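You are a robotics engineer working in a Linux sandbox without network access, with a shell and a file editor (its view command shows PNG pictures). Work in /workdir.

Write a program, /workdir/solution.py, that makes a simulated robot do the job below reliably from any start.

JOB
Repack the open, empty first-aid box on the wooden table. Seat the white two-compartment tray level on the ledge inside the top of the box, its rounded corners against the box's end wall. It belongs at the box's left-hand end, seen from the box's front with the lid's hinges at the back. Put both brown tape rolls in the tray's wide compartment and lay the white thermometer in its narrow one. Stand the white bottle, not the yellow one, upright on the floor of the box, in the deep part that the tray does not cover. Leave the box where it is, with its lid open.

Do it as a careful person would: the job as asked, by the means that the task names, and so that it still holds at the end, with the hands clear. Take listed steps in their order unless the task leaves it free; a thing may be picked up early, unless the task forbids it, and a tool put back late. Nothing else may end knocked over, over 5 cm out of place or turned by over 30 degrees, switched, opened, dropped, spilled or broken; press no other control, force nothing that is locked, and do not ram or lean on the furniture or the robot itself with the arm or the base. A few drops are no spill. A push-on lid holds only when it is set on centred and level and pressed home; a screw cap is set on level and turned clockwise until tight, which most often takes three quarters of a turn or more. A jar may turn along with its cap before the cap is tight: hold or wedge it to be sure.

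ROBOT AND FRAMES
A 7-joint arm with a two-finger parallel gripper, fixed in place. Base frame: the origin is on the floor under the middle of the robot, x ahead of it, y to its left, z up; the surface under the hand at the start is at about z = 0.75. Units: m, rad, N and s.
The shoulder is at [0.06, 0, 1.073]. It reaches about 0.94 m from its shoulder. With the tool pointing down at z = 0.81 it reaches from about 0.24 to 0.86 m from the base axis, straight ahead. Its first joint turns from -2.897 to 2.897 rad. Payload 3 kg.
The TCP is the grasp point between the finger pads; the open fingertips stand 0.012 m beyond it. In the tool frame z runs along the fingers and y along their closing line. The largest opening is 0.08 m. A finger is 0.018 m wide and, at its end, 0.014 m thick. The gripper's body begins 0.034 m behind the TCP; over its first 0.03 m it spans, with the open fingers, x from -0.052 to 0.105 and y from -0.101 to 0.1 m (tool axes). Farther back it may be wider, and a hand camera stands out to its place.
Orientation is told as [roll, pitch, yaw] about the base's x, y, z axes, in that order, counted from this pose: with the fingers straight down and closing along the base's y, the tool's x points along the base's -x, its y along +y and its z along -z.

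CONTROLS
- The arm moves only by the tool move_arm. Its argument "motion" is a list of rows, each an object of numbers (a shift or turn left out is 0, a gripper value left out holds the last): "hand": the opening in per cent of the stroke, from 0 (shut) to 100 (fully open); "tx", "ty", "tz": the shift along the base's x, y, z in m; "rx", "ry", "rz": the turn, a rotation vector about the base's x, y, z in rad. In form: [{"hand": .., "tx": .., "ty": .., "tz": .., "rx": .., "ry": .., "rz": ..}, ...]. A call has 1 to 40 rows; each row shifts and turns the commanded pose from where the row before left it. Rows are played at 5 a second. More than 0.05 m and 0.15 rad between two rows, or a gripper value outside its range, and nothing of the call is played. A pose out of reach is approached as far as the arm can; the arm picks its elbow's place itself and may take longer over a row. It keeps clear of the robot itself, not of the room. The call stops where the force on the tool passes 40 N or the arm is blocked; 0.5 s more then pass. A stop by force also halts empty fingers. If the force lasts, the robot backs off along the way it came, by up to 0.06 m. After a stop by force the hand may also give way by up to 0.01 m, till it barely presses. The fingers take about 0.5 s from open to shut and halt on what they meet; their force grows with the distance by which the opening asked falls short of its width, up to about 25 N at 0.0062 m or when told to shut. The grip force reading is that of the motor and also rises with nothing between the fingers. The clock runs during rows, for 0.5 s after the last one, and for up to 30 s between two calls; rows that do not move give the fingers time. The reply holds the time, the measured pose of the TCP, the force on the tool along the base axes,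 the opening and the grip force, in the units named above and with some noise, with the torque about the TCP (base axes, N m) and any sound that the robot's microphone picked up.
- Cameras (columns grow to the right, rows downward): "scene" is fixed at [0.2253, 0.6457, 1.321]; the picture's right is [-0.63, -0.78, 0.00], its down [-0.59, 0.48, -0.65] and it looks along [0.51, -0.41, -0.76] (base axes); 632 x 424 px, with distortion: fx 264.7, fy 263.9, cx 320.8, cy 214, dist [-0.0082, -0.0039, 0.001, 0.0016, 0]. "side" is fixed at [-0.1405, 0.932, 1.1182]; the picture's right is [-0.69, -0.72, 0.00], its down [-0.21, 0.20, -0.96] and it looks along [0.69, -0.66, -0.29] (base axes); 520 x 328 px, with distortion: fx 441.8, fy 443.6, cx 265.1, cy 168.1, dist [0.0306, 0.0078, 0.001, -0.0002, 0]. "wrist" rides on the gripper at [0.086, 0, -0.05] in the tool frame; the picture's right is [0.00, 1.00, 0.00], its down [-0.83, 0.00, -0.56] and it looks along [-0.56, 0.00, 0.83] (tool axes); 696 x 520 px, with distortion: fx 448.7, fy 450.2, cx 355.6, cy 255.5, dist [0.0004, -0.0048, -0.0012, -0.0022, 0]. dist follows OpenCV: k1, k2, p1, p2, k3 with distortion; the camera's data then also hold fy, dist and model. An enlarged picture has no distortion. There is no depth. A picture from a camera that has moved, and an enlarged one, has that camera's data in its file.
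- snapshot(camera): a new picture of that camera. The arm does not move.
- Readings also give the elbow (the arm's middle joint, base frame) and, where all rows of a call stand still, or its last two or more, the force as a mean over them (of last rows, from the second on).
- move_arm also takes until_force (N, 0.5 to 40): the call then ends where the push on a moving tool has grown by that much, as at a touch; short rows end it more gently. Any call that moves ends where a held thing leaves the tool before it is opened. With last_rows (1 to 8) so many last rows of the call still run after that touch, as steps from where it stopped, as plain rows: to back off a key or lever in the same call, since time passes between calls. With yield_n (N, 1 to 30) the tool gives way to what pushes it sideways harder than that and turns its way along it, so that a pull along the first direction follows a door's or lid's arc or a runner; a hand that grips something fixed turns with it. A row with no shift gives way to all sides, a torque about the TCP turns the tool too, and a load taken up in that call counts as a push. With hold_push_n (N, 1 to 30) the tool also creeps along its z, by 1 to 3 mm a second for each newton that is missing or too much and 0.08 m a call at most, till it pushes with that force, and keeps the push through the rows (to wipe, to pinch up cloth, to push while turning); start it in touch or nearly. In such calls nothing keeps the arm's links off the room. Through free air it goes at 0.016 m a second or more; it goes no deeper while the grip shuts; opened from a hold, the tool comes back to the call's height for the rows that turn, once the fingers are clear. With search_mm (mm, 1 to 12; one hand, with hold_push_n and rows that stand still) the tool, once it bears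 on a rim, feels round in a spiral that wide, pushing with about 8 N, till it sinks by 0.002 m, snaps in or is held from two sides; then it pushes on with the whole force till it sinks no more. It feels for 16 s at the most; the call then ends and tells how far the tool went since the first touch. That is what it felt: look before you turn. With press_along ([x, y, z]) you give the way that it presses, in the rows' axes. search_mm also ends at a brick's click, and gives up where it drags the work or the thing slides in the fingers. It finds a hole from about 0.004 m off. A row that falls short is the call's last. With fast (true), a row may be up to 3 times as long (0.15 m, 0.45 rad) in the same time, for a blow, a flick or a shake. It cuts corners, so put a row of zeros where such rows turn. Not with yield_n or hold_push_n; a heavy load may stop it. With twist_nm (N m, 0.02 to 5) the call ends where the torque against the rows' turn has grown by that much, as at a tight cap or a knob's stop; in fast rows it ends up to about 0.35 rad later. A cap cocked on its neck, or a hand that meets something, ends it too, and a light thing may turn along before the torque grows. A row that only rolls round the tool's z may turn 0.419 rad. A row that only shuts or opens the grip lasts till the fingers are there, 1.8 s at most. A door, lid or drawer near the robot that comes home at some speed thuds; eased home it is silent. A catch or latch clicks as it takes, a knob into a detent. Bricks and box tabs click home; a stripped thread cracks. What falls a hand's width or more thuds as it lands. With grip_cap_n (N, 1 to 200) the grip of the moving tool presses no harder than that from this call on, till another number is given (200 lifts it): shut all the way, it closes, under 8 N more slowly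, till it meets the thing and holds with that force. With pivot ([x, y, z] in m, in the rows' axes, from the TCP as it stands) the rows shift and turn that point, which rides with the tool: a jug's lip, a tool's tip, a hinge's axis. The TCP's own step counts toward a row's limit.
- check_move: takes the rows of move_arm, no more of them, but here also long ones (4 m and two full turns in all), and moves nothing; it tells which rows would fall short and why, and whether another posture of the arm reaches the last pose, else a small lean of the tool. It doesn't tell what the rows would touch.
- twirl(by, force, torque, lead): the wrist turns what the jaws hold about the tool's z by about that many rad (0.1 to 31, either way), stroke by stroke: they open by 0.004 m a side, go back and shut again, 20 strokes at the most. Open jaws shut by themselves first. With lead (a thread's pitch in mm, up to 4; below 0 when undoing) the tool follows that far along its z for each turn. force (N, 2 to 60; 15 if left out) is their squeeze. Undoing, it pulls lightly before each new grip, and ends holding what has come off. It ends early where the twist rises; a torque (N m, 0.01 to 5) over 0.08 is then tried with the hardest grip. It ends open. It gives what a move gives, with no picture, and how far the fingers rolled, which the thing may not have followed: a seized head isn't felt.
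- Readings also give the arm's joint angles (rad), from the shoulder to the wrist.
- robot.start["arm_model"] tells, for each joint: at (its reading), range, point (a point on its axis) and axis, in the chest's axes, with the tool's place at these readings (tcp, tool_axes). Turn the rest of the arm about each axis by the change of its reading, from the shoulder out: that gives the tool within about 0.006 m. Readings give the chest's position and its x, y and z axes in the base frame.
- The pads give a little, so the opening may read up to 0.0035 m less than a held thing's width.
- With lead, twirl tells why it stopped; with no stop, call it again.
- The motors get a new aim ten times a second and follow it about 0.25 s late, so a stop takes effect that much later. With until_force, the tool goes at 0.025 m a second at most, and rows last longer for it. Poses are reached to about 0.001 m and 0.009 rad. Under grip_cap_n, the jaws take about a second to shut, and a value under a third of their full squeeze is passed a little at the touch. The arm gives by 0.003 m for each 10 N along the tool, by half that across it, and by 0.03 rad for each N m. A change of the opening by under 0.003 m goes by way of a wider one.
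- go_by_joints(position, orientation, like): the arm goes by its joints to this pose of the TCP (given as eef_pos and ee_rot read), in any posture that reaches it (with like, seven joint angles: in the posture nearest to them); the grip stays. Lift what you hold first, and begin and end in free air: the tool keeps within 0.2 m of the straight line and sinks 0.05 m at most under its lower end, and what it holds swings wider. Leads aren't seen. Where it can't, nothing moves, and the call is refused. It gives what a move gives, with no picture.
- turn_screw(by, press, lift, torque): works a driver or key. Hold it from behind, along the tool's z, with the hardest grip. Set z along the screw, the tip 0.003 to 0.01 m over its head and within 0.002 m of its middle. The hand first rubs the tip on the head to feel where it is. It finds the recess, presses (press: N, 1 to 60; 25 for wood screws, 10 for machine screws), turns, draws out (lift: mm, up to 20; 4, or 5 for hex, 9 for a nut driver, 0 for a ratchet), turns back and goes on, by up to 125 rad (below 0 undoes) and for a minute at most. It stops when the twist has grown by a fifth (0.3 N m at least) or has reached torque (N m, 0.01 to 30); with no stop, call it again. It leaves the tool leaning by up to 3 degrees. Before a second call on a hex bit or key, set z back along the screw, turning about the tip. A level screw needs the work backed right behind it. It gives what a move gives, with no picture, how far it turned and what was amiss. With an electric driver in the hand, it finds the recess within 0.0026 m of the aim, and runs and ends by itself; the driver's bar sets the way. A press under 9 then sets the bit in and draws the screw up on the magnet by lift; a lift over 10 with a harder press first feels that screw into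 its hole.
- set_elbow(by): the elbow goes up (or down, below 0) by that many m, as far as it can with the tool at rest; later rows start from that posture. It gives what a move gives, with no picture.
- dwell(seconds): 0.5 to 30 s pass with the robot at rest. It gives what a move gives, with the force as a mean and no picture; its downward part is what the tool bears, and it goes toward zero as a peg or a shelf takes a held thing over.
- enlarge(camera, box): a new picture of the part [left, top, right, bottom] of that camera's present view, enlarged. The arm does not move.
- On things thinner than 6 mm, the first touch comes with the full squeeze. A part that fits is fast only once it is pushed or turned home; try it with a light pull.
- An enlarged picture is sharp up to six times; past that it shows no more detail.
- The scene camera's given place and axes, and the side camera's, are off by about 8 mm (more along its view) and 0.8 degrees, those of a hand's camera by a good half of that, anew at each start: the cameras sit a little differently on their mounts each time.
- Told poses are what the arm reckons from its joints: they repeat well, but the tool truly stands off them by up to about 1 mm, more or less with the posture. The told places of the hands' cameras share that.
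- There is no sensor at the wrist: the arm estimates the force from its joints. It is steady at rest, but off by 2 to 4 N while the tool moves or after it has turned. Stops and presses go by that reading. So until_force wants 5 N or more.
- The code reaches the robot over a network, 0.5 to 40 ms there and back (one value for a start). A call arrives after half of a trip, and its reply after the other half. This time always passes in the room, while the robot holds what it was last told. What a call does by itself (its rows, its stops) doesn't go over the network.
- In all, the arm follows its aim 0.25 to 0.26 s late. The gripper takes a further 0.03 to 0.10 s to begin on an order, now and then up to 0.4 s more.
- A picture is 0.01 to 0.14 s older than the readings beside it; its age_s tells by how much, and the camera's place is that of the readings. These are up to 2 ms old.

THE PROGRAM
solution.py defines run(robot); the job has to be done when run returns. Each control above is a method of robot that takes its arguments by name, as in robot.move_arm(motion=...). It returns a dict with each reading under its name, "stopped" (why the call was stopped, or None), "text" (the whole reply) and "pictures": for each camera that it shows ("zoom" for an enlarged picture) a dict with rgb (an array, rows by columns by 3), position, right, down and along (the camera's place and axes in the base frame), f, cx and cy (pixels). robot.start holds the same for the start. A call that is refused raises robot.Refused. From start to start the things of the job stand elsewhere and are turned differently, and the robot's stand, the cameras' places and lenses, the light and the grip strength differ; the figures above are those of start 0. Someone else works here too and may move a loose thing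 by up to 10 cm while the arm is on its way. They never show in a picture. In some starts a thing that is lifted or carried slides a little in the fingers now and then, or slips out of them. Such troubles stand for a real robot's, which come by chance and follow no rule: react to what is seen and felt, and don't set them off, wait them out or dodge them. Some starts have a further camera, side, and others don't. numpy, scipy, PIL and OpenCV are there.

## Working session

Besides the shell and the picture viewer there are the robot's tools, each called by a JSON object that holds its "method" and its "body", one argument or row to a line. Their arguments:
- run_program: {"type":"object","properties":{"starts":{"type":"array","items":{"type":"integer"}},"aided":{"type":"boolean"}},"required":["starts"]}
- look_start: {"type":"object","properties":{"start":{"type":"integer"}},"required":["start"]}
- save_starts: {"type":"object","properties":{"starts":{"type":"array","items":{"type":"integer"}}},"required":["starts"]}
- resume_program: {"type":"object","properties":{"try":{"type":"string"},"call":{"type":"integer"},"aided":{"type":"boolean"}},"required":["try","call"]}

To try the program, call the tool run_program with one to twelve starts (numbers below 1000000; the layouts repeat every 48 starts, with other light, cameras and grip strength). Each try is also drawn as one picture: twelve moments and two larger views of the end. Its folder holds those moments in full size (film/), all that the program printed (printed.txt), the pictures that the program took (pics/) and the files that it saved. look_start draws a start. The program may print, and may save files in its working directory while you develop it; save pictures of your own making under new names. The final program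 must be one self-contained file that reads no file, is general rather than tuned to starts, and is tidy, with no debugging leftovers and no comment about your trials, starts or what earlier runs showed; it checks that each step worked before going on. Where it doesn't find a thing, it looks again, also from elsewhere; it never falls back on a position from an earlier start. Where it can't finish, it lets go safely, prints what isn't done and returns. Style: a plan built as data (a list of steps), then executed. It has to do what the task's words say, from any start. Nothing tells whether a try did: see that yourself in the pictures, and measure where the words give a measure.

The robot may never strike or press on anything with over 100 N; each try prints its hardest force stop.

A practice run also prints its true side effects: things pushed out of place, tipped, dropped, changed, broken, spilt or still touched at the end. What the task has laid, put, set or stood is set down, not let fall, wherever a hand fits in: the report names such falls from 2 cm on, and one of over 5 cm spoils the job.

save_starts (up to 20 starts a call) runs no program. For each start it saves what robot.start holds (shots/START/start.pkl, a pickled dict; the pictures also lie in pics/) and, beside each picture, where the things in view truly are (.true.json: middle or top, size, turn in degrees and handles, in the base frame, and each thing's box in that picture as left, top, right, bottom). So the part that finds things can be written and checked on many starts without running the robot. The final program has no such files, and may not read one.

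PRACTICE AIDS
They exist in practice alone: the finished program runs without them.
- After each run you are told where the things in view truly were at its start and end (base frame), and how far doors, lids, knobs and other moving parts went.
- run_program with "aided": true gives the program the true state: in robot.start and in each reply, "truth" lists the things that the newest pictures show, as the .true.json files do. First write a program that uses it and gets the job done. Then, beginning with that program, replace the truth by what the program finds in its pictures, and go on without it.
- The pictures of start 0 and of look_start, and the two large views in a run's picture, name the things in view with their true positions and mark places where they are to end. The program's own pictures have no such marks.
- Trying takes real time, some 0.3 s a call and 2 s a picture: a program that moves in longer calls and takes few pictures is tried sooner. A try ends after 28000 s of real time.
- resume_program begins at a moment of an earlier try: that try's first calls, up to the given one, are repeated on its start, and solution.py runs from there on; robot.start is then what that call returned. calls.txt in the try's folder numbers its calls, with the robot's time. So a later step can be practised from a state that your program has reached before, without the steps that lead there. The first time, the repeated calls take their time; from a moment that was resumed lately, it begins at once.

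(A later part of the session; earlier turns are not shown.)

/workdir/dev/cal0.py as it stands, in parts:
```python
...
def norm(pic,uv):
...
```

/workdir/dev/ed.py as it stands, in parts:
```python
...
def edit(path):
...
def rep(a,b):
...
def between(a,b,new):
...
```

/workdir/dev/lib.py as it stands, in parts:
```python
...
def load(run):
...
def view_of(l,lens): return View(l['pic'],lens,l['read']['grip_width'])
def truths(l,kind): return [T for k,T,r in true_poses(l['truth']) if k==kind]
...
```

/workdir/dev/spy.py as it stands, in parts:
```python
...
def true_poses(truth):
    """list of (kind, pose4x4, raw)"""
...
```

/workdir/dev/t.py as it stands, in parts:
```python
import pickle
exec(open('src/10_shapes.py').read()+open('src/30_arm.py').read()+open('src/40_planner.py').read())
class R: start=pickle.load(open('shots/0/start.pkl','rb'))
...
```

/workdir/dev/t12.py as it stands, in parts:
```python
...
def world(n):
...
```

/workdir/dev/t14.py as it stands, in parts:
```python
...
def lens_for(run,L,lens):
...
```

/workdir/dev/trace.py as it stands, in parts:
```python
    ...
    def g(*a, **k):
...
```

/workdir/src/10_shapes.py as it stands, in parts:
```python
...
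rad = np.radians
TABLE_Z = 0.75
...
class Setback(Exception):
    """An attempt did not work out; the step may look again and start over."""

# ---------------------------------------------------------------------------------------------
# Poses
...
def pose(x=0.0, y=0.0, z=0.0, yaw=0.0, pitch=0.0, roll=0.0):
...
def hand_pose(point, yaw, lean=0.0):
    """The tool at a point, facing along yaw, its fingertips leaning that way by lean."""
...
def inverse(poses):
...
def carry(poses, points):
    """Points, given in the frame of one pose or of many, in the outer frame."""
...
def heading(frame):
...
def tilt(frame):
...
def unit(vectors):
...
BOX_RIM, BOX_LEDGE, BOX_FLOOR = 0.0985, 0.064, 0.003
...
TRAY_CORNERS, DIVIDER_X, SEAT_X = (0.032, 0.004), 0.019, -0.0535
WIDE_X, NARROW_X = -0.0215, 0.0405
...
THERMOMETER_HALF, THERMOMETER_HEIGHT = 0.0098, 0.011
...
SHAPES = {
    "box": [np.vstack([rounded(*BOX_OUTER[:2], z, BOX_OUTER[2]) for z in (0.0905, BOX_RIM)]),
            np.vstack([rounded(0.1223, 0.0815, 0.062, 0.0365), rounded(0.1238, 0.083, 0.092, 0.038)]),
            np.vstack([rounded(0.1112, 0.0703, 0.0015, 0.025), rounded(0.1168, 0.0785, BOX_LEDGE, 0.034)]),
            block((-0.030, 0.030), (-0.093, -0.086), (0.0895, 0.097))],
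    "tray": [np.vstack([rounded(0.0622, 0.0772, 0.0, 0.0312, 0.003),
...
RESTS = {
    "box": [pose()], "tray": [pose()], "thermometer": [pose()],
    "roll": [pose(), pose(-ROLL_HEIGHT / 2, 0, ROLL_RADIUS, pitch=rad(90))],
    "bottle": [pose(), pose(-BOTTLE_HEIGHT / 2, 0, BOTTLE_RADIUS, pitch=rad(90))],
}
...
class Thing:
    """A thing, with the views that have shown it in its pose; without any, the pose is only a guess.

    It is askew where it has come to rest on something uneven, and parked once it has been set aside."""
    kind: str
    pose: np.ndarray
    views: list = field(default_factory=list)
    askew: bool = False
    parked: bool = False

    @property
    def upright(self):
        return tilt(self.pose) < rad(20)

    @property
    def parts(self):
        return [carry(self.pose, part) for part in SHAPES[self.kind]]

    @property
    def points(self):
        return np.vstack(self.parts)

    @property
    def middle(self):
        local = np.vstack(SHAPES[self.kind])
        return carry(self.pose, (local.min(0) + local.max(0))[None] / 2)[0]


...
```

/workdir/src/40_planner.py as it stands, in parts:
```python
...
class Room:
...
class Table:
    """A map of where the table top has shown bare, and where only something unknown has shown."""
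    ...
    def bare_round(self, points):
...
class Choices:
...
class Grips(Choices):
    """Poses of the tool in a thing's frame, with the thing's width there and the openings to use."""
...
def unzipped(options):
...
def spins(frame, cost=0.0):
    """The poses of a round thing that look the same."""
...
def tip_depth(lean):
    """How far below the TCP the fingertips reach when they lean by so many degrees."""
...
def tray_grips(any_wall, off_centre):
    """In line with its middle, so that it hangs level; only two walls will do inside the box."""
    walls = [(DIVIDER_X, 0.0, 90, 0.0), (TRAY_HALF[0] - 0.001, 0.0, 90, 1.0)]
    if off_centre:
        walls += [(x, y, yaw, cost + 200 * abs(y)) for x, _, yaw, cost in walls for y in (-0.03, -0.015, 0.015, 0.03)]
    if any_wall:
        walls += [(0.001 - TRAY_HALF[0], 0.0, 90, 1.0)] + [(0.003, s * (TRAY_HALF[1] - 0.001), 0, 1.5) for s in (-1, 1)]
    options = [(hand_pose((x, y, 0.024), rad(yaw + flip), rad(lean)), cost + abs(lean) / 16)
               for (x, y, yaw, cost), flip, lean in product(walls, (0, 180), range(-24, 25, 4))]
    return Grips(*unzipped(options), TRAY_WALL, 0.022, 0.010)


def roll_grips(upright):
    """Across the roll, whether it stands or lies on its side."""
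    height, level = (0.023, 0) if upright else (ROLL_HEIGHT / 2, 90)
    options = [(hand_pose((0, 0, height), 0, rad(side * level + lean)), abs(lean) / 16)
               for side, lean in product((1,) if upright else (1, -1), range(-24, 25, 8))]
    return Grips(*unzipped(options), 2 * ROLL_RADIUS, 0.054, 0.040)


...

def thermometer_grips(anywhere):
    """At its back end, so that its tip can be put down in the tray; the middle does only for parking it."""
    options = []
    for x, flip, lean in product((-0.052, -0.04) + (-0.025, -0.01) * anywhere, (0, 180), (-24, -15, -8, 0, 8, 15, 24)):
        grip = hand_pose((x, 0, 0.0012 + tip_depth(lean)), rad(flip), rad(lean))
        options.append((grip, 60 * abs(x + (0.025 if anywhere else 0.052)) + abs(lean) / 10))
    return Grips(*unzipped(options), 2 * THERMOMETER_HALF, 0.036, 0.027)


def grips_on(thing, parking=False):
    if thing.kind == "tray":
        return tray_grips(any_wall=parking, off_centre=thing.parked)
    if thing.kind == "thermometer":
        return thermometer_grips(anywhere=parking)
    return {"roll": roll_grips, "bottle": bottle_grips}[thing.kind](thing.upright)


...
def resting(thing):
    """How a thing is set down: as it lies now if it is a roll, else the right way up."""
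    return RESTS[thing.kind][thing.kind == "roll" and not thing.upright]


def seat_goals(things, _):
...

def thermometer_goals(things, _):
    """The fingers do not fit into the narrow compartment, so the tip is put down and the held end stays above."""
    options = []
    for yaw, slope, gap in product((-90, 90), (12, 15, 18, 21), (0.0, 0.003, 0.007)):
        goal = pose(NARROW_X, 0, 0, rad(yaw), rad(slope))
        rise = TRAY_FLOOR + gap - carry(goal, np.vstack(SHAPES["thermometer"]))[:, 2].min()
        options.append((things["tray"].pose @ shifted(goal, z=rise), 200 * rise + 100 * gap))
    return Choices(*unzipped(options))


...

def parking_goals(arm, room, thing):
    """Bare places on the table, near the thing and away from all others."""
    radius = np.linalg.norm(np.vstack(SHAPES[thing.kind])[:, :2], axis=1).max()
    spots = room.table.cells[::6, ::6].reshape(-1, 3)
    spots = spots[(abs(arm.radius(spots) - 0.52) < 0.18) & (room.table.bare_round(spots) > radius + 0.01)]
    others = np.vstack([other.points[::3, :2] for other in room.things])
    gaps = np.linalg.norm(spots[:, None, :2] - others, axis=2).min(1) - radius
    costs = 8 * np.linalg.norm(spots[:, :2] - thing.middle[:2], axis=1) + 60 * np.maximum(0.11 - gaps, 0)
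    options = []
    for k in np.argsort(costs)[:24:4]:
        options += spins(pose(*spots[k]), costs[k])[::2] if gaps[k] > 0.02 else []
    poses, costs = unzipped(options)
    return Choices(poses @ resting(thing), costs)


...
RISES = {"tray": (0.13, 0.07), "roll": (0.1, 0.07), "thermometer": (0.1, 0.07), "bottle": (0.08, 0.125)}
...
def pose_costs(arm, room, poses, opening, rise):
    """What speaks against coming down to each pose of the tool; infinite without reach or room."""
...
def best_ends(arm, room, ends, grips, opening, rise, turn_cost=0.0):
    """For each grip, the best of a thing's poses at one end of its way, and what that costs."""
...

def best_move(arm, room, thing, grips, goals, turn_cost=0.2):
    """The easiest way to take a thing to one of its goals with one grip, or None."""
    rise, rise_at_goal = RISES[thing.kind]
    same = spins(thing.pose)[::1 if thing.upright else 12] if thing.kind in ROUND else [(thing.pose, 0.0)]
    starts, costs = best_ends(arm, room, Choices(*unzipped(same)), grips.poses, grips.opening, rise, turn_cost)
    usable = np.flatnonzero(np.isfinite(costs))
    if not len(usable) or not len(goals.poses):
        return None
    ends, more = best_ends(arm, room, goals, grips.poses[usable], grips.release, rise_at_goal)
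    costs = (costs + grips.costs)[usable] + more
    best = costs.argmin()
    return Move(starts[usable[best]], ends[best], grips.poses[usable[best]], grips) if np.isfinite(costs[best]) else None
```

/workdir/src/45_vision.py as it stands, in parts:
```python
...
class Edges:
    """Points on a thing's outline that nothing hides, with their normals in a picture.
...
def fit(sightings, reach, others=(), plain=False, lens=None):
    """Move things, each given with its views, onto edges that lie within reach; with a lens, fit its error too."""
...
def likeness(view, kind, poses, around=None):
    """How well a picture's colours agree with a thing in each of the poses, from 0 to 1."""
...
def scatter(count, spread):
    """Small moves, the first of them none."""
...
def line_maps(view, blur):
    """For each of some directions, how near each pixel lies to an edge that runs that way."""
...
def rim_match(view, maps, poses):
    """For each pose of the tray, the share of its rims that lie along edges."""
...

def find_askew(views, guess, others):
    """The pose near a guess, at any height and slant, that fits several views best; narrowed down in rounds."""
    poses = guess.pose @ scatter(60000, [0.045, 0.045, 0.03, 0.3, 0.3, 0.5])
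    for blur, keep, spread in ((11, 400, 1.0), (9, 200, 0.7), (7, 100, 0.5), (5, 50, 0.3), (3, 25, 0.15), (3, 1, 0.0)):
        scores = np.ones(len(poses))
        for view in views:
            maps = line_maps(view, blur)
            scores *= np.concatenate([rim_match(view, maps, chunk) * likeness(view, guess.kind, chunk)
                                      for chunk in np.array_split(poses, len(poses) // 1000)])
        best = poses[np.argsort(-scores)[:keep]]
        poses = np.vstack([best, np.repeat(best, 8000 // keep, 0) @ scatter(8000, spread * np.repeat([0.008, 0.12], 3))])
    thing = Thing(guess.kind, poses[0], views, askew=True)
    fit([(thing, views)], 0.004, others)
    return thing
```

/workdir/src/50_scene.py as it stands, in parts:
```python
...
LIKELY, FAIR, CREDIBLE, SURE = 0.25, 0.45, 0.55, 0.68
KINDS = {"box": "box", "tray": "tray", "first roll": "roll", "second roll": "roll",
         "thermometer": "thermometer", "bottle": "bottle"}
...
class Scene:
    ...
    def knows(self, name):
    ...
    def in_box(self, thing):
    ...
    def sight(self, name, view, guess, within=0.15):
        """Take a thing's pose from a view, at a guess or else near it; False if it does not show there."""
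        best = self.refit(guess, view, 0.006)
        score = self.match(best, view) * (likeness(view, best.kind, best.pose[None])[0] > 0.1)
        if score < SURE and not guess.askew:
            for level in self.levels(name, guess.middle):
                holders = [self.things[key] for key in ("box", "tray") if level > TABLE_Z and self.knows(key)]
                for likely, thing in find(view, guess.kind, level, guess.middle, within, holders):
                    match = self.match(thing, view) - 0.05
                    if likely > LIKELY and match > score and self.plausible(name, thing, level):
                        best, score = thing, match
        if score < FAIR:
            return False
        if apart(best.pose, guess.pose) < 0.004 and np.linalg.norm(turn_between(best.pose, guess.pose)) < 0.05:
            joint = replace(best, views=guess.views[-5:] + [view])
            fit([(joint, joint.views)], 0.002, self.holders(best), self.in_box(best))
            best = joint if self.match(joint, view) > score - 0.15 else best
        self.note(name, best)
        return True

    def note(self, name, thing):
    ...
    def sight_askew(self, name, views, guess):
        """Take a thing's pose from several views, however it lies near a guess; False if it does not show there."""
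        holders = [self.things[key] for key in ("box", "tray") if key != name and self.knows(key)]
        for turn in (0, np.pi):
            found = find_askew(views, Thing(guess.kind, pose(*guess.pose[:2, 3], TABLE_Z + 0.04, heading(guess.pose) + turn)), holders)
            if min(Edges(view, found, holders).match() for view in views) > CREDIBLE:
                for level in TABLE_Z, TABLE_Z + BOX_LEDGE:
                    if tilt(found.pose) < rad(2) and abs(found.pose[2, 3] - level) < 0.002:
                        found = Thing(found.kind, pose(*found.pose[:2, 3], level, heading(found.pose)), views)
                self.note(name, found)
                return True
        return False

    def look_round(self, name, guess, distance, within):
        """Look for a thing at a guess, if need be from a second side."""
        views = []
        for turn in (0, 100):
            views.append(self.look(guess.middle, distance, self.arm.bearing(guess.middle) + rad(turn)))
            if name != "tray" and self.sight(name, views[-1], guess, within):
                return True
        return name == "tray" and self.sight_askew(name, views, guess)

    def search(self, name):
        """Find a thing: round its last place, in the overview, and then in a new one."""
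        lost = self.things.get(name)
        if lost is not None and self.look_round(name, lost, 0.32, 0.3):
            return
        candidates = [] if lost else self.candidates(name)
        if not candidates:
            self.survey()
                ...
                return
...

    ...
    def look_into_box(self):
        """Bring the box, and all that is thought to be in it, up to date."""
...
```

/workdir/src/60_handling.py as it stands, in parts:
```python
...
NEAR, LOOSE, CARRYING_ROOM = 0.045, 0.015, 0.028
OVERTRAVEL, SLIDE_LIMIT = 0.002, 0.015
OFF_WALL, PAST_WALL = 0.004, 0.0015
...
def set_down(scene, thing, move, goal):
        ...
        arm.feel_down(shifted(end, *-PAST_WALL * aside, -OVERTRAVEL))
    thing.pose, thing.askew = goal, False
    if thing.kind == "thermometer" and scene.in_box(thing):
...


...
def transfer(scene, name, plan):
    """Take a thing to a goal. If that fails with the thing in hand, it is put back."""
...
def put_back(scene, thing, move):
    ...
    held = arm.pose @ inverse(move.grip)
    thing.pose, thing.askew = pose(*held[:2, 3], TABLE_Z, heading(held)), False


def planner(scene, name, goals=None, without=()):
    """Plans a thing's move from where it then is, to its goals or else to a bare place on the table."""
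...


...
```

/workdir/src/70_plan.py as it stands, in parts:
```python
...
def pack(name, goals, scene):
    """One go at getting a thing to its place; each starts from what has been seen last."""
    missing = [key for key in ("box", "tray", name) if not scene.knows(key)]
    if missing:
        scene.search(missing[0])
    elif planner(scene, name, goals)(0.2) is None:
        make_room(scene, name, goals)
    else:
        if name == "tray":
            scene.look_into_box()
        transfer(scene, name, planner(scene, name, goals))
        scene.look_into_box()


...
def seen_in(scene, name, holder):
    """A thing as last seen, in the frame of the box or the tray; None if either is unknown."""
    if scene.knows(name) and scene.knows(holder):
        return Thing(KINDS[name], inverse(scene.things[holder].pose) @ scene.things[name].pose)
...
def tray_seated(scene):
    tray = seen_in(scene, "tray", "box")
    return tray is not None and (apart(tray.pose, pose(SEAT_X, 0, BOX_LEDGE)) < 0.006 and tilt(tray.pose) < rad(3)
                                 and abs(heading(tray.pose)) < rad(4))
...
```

View /workdir/view/a.png

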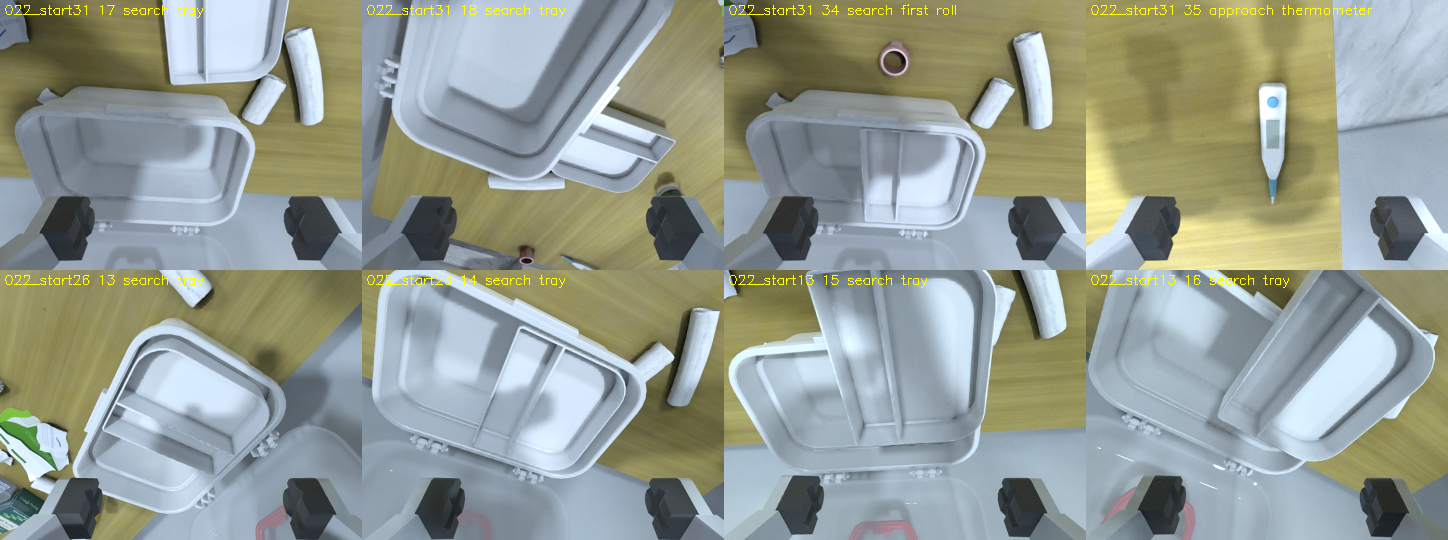

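```bash
cd /workdir/dev && python3 - <<'PYEOF'
import ed
ed.edit('10_shapes.py')
ed.rep('''    "box": [pose()], "tray": [pose()], "thermometer": [pose()],
''','''    "box": [pose()], "tray": [pose()],
    "thermometer": [pose(), pose(0, THERMOMETER_HEIGHT / 2, THERMOMETER_HALF, roll=rad(90))],
''')
ed.rep('''    It is askew where it has come to rest on something uneven, and parked once it has been set aside."""''',
'''    It is askew where it rests on something uneven, fallen from a slip till it is set down again,
    and parked once it has been set aside."""''')
ed.rep('''    parked: bool = False
''','''    fallen: bool = False
    parked: bool = False
''')
ed.rep('return tilt(self.pose) < rad(20)','return tilt(self.pose) < rad(50)')

ed.edit('40_planner.py')
ed.rep('''    if off_centre:
        walls += [(x, y, yaw, cost + 200 * abs(y)) for x, _, yaw, cost in walls for y in (-0.03, -0.015, 0.015, 0.03)]
''','''    if off_centre:
        walls += [(x, side * y, yaw, cost + 200 * y) for x, _, yaw, cost in walls
                  for y in (0.015, 0.03, 0.045, 0.06) for side in (-1, 1)]
''')
ed.rep('range(-24, 25, 4))]','range(-32, 33, 4))]')
ed.rep('''(1, -1), range(-24, 25, 8))]''','''(1, -1), range(-40, 41, 8))]''')
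ed.between('def thermometer_grips','def grips_on','''def thermometer_grips(upright, anywhere):
    """At its back end, so that its tip can be put down in the tray; the middle does only for parking it.

    Where it lies on its edge, the pads keep off its button."""
    places = ((-0.052, -0.04) if upright else (-0.036,)) + (-0.025, -0.01) * anywhere
    options = []
    for x, flip, lean in product(places, (0, 180), (-24, -15, -8, 0, 8, 15, 24)):
        grip = hand_pose((x, 0, (0.0012 if upright else 0.005) + tip_depth(lean)), rad(flip), rad(lean))
        cost = 60 * abs(x + (0.025 if anywhere else 0.052)) + abs(lean) / 10
        options.append((inverse(RESTS["thermometer"][not upright]) @ grip, cost))
    width = 2 * THERMOMETER_HALF if upright else THERMOMETER_HEIGHT
    return Grips(*unzipped(options), width, 0.036, width + 0.0074)


''')
ed.rep('off_centre=thing.parked)','off_centre=thing.parked or thing.askew)')
ed.rep('thermometer_grips(anywhere=parking)','thermometer_grips(thing.upright, anywhere=parking)')
ed.rep('''    """How a thing is set down: as it lies now if it is a roll, else the right way up."""
    return RESTS[thing.kind][thing.kind == "roll" and not thing.upright]''','''    """How a thing is set down: the tray and the bottle upright, the others as they lie now."""
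    return RESTS[thing.kind][thing.kind in ("roll", "thermometer") and not thing.upright]''')
ed.rep('def thermometer_goals(things, _):','def thermometer_goals(things, thermometer):')
ed.rep('goal = pose(NARROW_X, 0, 0, rad(yaw), rad(slope))\n','goal = pose(NARROW_X, 0, 0, rad(yaw), rad(slope)) @ resting(thermometer)\n')
ed.between('def parking_goals','# -------','''def parking_goals(arm, room, thing, wanted_gap):
    """Bare places on the table, near the thing and away from all others."""
    radius = np.linalg.norm(np.vstack(SHAPES[thing.kind])[:, :2], axis=1).max()
    spots = room.table.cells[::4, ::4].reshape(-1, 3)
    spots = spots[(abs(arm.radius(spots) - 0.54) < 0.2) & (room.table.bare_round(spots) > radius + 0.01)]
    others = np.vstack([other.points[::3, :2] for other in room.things])
    gaps = np.linalg.norm(spots[:, None, :2] - others, axis=2).min(1) - radius
    costs = 8 * np.linalg.norm(spots[:, :2] - thing.middle[:2], axis=1) + 60 * np.maximum(wanted_gap - gaps, 0)
    chosen = []
    for k in np.argsort(costs):
        if len(chosen) < 8 and gaps[k] > 0.02 and all(np.linalg.norm(spots[k] - spots[j]) > 0.04 for j in chosen):
            chosen.append(k)
    poses, costs = unzipped([option for k in chosen for option in spins(pose(*spots[k]), costs[k])[::2]])
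    return Choices(poses @ resting(thing), costs)


''')
ed.rep('''def best_move(arm''','''def leading_on(arm, room, thing, stops, goals):
    """Those stops from which a thing can be taken on to a goal, with the cost of that added."""
    (rise, rise_at_goal), grips = RISES[thing.kind], grips_on(Thing(thing.kind, resting(thing)))
    if not len(stops.poses) or not len(goals.poses):
        return stops
    onward = grips.costs + best_ends(arm, room, goals, grips.poses, grips.release, rise_at_goal)[1]
    usable = np.isfinite(onward)
    if not usable.any():
        return stops
    poses = (stops.poses[:, None] @ grips.poses[usable]).reshape(-1, 4, 4)
    costs = (pose_costs(arm, room, poses, grips.opening, rise).reshape(len(stops.poses), -1) + onward[usable]).min(1)
    return Choices(stops.poses[np.isfinite(costs)], (stops.costs + costs)[np.isfinite(costs)])


def best_move(arm''')

ed.edit('60_handling.py')
ed.between('def planner(',None,'''def planner(scene, name, goals, without=()):
    """Plans a thing's move to one of its goals, from where it then is."""
    def plan(turn_cost):
        thing = scene.things[name]
        return best_move(scene.arm, scene.room(thing, *without), thing, grips_on(thing), goals(scene.things, thing), turn_cost)
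    return plan


def parking_planner(scene, name, goals=None):
    """Plans a thing's move to a bare place on the table: one that leads on to its goals, or else one out of the way."""
    arm, thing = scene.arm, scene.things[name]
    room = scene.room(thing)
    stops = parking_goals(arm, room, thing, 0.11 if goals is None else 0.05)
    if goals is not None:
        stops = leading_on(arm, room, thing, stops, goals(scene.things, thing))
    return lambda turn_cost: best_move(arm, room, thing, grips_on(thing, parking=True), stops, turn_cost)


def make_room(scene, name, goals):
    """Where no grip leads to the goal, park what is in the way, or the thing itself for another grip."""
    thing = scene.things[name]
    loose = [key for key in KINDS if key not in ("box", name) and scene.knows(key) and not scene.in_box(scene.things[key])]
    near = [key for key in loose if np.linalg.norm(scene.things[key].middle - thing.middle) < 0.2]
    in_way = [key for key in near if planner(scene, name, goals, [scene.things[key]])(0.2)]
    for key in [name] * (name == "thermometer") + in_way + [name] + near:
        plan = parking_planner(scene, key, goals if key == name else None)
        if plan(0.2):
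            transfer(scene, key, plan)
            scene.things[key].parked = True
            scene.search(key)
            return
    raise Setback(f"no grip on the {name}")
''')
ed.rep('thing.pose, thing.askew = goal, False','thing.pose, thing.askew, thing.fallen = goal, False, False')
ed.rep('''    thing.pose, thing.askew = pose(*held[:2, 3], TABLE_Z, heading(held)), False
''','''    back = move.start[:2, 3] - held[:2, 3]
    thing.pose = pose(*held[:2, 3] + unit(back) * min(np.linalg.norm(back), STOPPING_WAY), TABLE_Z, heading(held))
    thing.askew, thing.fallen = False, True
''')
ed.rep('OVERTRAVEL, SLIDE_LIMIT = 0.002, 0.015','OVERTRAVEL, SLIDE_LIMIT, STOPPING_WAY = 0.002, 0.015, 0.05')

ed.edit('70_plan.py')
ed.rep('''    elif planner(scene, name, goals)(0.2) is None:
        make_room(scene, name, goals)
    else:
        if name == "tray":
            scene.look_into_box()
        transfer(scene, name, planner(scene, name, goals))
        scene.look_into_box()
''','''    elif planner(scene, name, goals)(0.2):
        if name == "tray":
            scene.look_into_box()
        transfer(scene, name, planner(scene, name, goals))
        scene.look_into_box()
    elif scene.things[name].fallen:
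        scene.things[name].fallen = False
    else:
        make_room(scene, name, goals)
''')
ed.rep('''    """One go at getting a thing to its place; each starts from what has been seen last."""''',
'''    """One go at getting a thing to its place; each starts from what has been seen last.

    What has fallen into its place is set down there anew, unless the fingers cannot get at it."""''')
ed.rep('''None if either is unknown."""
    if scene.knows(name) and scene.knows(holder):''','''None if either is unknown or it has just fallen."""
    if scene.knows(name) and scene.knows(holder) and not scene.things[name].fallen:''')
ed.rep('pose(SEAT_X, 0, BOX_LEDGE)) < 0.006 and','pose(SEAT_X, 0, BOX_LEDGE)) < 0.004 and')

ed.edit('45_vision.py')
ed.between('def find_askew',None,'''def find_askew(views, guess, others):
    """The pose near a guess, at any height and slant, that fits several views best; narrowed down in rounds."""
    corners = np.vstack(SHAPES[guess.kind])[::3]
    poses = guess.pose @ scatter(60000, [0.045, 0.045, 0.025, 0.3, 0.3, 0.5])
    for blur, keep, spread in ((11, 400, 1.0), (9, 200, 0.7), (7, 100, 0.5), (5, 50, 0.3), (3, 25, 0.15), (3, 1, 0.0)):
        spare = np.minimum(Room(others).spare(poses, corners), carry(poses, corners)[..., 2].min(1) - TABLE_Z)
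        poses = poses[spare > min(-0.003 - 0.008 * spread, np.percentile(spare, 90))]
        scores = np.ones(len(poses))
        for view in views:
            maps = line_maps(view, blur)
            scores *= np.concatenate([rim_match(view, maps, chunk) * likeness(view, guess.kind, chunk)
                                      for chunk in np.array_split(poses, len(poses) // 1000 + 1)])
        best = poses[np.argsort(-scores)[:keep]]
        poses = np.vstack([best, np.resize(best, (8000, 4, 4)) @ scatter(8000, spread * np.repeat([0.008, 0.12], 3))])
    thing = Thing(guess.kind, poses[0], views, askew=True)
    fit([(thing, views)], 0.004, others)
    return thing
''')
ed.edit('50_scene.py')
ed.between('        for turn in (0, np.pi):','    def look_round','''        best, score = None, CREDIBLE
        for turn, height in product((0, np.pi), (0.02, 0.075)):
            start = pose(*guess.pose[:2, 3], TABLE_Z + height, heading(guess.pose) + turn)
            found = find_askew(views, Thing(guess.kind, start), holders)
            match = min(Edges(view, found, holders).match() for view in views)
            if match > score:
                best, score = found, match
        if best is None:
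            return False
        for level in TABLE_Z, TABLE_Z + BOX_LEDGE:
            if tilt(best.pose) < rad(2) and abs(best.pose[2, 3] - level) < 0.002:
                best = Thing(best.kind, pose(*best.pose[:2, 3], level, heading(best.pose)), views)
        self.note(name, best)
        return True

''')
ed.rep('self.look_round(name, lost, 0.32, 0.3)','self.look_round(name, lost, 0.36, 0.3)')
ed.rep('if score < SURE and not guess.askew:','if (score < SURE or guess.fallen and not guess.views) and not guess.askew:')
PYEOF
cat > t20.py <<'PYEOF'
from t14 import *
from t12 import world
for run,idx in (('022_start26',(13,14)),('022_start13',(15,16)),('022_start27',(16,17)),('022_start2',(15,16)),('022_start29',(15,16)),('022_start34',(17,18)),('018_start28',(14,15)),('018_start35',(14,15)),('018_start31',(22,23))):
    L,lens=load(run); lens_for(run,L,lens); views=[view_of(L[i],lens) for i in idx]
    r=[r for k,T,r in true_poses(L[idx[0]]['truth']) if k=='tray'][0]
    B=[T for l in L[:idx[1]+1] for T in truths(l,'box')][-1]; box=Thing('box',B); out=[]; best=(0,)
    for seed,(turn,h) in enumerate(product((.2,3.3),(.02,.075))):
        guess=pose(*(np.array(r['centre'])[:2]+[.04,.02]),.75+h,rad(r['yaw'])+turn); t0=time.time()
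        t=find_askew(views,Thing('tray',guess),[box]); m=min(Edges(v,t,[box]).match() for v in views)
        out.append(f"{np.linalg.norm(t.middle-r['centre'])*1000:.1f} {m:.2f}")
        if m>best[0]: best=(m,t)
    arm,things=world(int(run.split('start')[1])); things['tray']=t=best[1]; things['box']=box
    room=Room([x for x in things.values() if x is not t],Table())
    mv=best_move(arm,room,t,grips_on(t),seat_goals(things,t)); G=grips_on(t,True)
    _,c1=best_ends(arm,room,Choices(t.pose[None],np.zeros(1)),G.poses,G.opening,.13)
    print(run,' | '.join(out),'%.1fs'%(time.time()-t0),None if mv is None else (mv.grip[:3,3]*1000,mv.grip[:3,2]),sorted({tuple((g[:2,3]*1000).round().astype(int).tolist()) for g in G.poses[np.isfinite(c1)]})[:7])
PYEOF
python3 t20.py
```

```text
022_start26 3.5 0.72 | 2.2 0.79 | 82.7 0.53 | 83.7 0.61 1.6s (array([19.,  0., 24.]), array([ 0. ,  0.2, -1. ])) [(19, -60), (19, -45), (19, -30), (19, -15), (19, 0), (19, 15), (19, 30)]
022_start13 40.8 0.49 | 40.2 0.47 | 107.9 0.41 | 103.8 0.25 1.6s (array([19.,  0., 24.]), array([ 0. ,  0.3, -1. ])) [(-62, 0), (3, -77), (19, -60), (19, 0), (19, 15), (19, 30), (19, 45)]
022_start27 1.7 0.75 | 1.7 0.76 | 38.4 0.33 | 38.5 0.33 1.5s (array([ 19., -30.,  24.]), array([ 0. ,  0.5, -0.9])) [(19, -60), (19, -45), (19, -30), (62, -60), (62, -45), (62, -30), (62, -15)]
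022_start2 0.4 0.77 | 0.4 0.77 | 52.0 0.37 | 90.0 0.35 1.3s (array([ 19., -30.,  24.]), array([ 0. ,  0.3, -0.9])) [(19, -60), (19, -45), (19, -30), (62, -60), (62, -45), (62, -30), (62, -15)]
022_start29 0.7 0.82 | 0.7 0.82 | 54.4 0.40 | 57.6 0.40 1.4s (array([ 19., -30.,  24.]), array([ 0. ,  0.3, -1. ])) [(19, -60), (19, -45), (19, -30), (19, -15), (62, -60), (62, -45), (62, -30)]
022_start34 1.0 0.77 | 1.0 0.77 | 58.1 0.29 | 85.1 0.41 1.3s (array([ 19., -30.,  24.]), array([ 0. ,  0.3, -0.9])) [(19, -60), (19, -45), (19, -30), (19, -15), (62, -60), (62, -45), (62, -30)]
018_start28 0.4 0.74 | 0.5 0.76 | 34.1 0.54 | 33.6 0.53 1.3s (array([19.,  0., 24.]), array([ 0.,  0., -1.])) [(19, -60), (19, -45), (19, -30), (19, -15), (19, 0), (19, 15), (19, 30)]
018_start35 0.5 0.78 | 0.6 0.77 | 5.6 0.41 | 1.9 0.50 1.8s (array([ 62., -45.,  24.]), array([-0. , -0.1, -1. ])) [(-62, 0), (3, -77), (3, 77), (19, -60), (19, -45), (19, -30), (19, -15)]
018_start31 0.7 0.68 | 0.7 0.68 | 38.9 0.50 | 38.9 0.59 1.2s None [(19, 15), (19, 30), (19, 45), (19, 60), (62, 15), (62, 30), (62, 45)]
```

```bash
cd /workdir && ls && ls dev src && wc -l src/*.py && cat dev/build.sh && cat dev/chaos.txt
```

```text
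dev
pics
runs
shots
solution.py
src
start0
view
dev:
__pycache__
aided.py
base.py
boxviews.pkl
build.sh
cal.pkl
cal0.py
captest.py
chaos.py
chaos.txt
cols.py
ed.py
fallback_v1.py
he.npy
lib.py
mont.py
peek.py
rect.py
res.py
shape.py
shape2.py
show.py
slides.py
slips.py
spy.py
summ.py
t.py
t1.py
t10.py
t11.py
t12.py
t13.py
t14.py
t15.py
t16.py
t16b.py
t17.py
t18.py
t19.py
t2.py
t20.py
t21.py
t3.py
t4.py
t5.py
t6.py
t7.py
t8.py
t9.py
trace.py
x.npy
x2.npy

src:
10_shapes.py
30_arm.py
40_planner.py
45_vision.py
50_scene.py
60_handling.py
70_plan.py
  232 src/10_shapes.py
  131 src/30_arm.py
  380 src/40_planner.py
  412 src/45_vision.py
  212 src/50_scene.py
  159 src/60_handling.py
  159 src/70_plan.py
 1685 total
#!/bin/bash
# build.sh [extra files]: solution.py from src/*.py
cd /workdir; cat src/[0-9]*.py "$@" > solution.py; python3 -c "import ast;ast.parse(open('solution.py').read())" && wc -l solution.py
dict(steps=[0,1,3], events={'tray': ('drop', 0.3, 1.0), 'roll': ('drop', 0.6, 1.0), 'thermometer': ('drop', 0.6, 1.0)})
```

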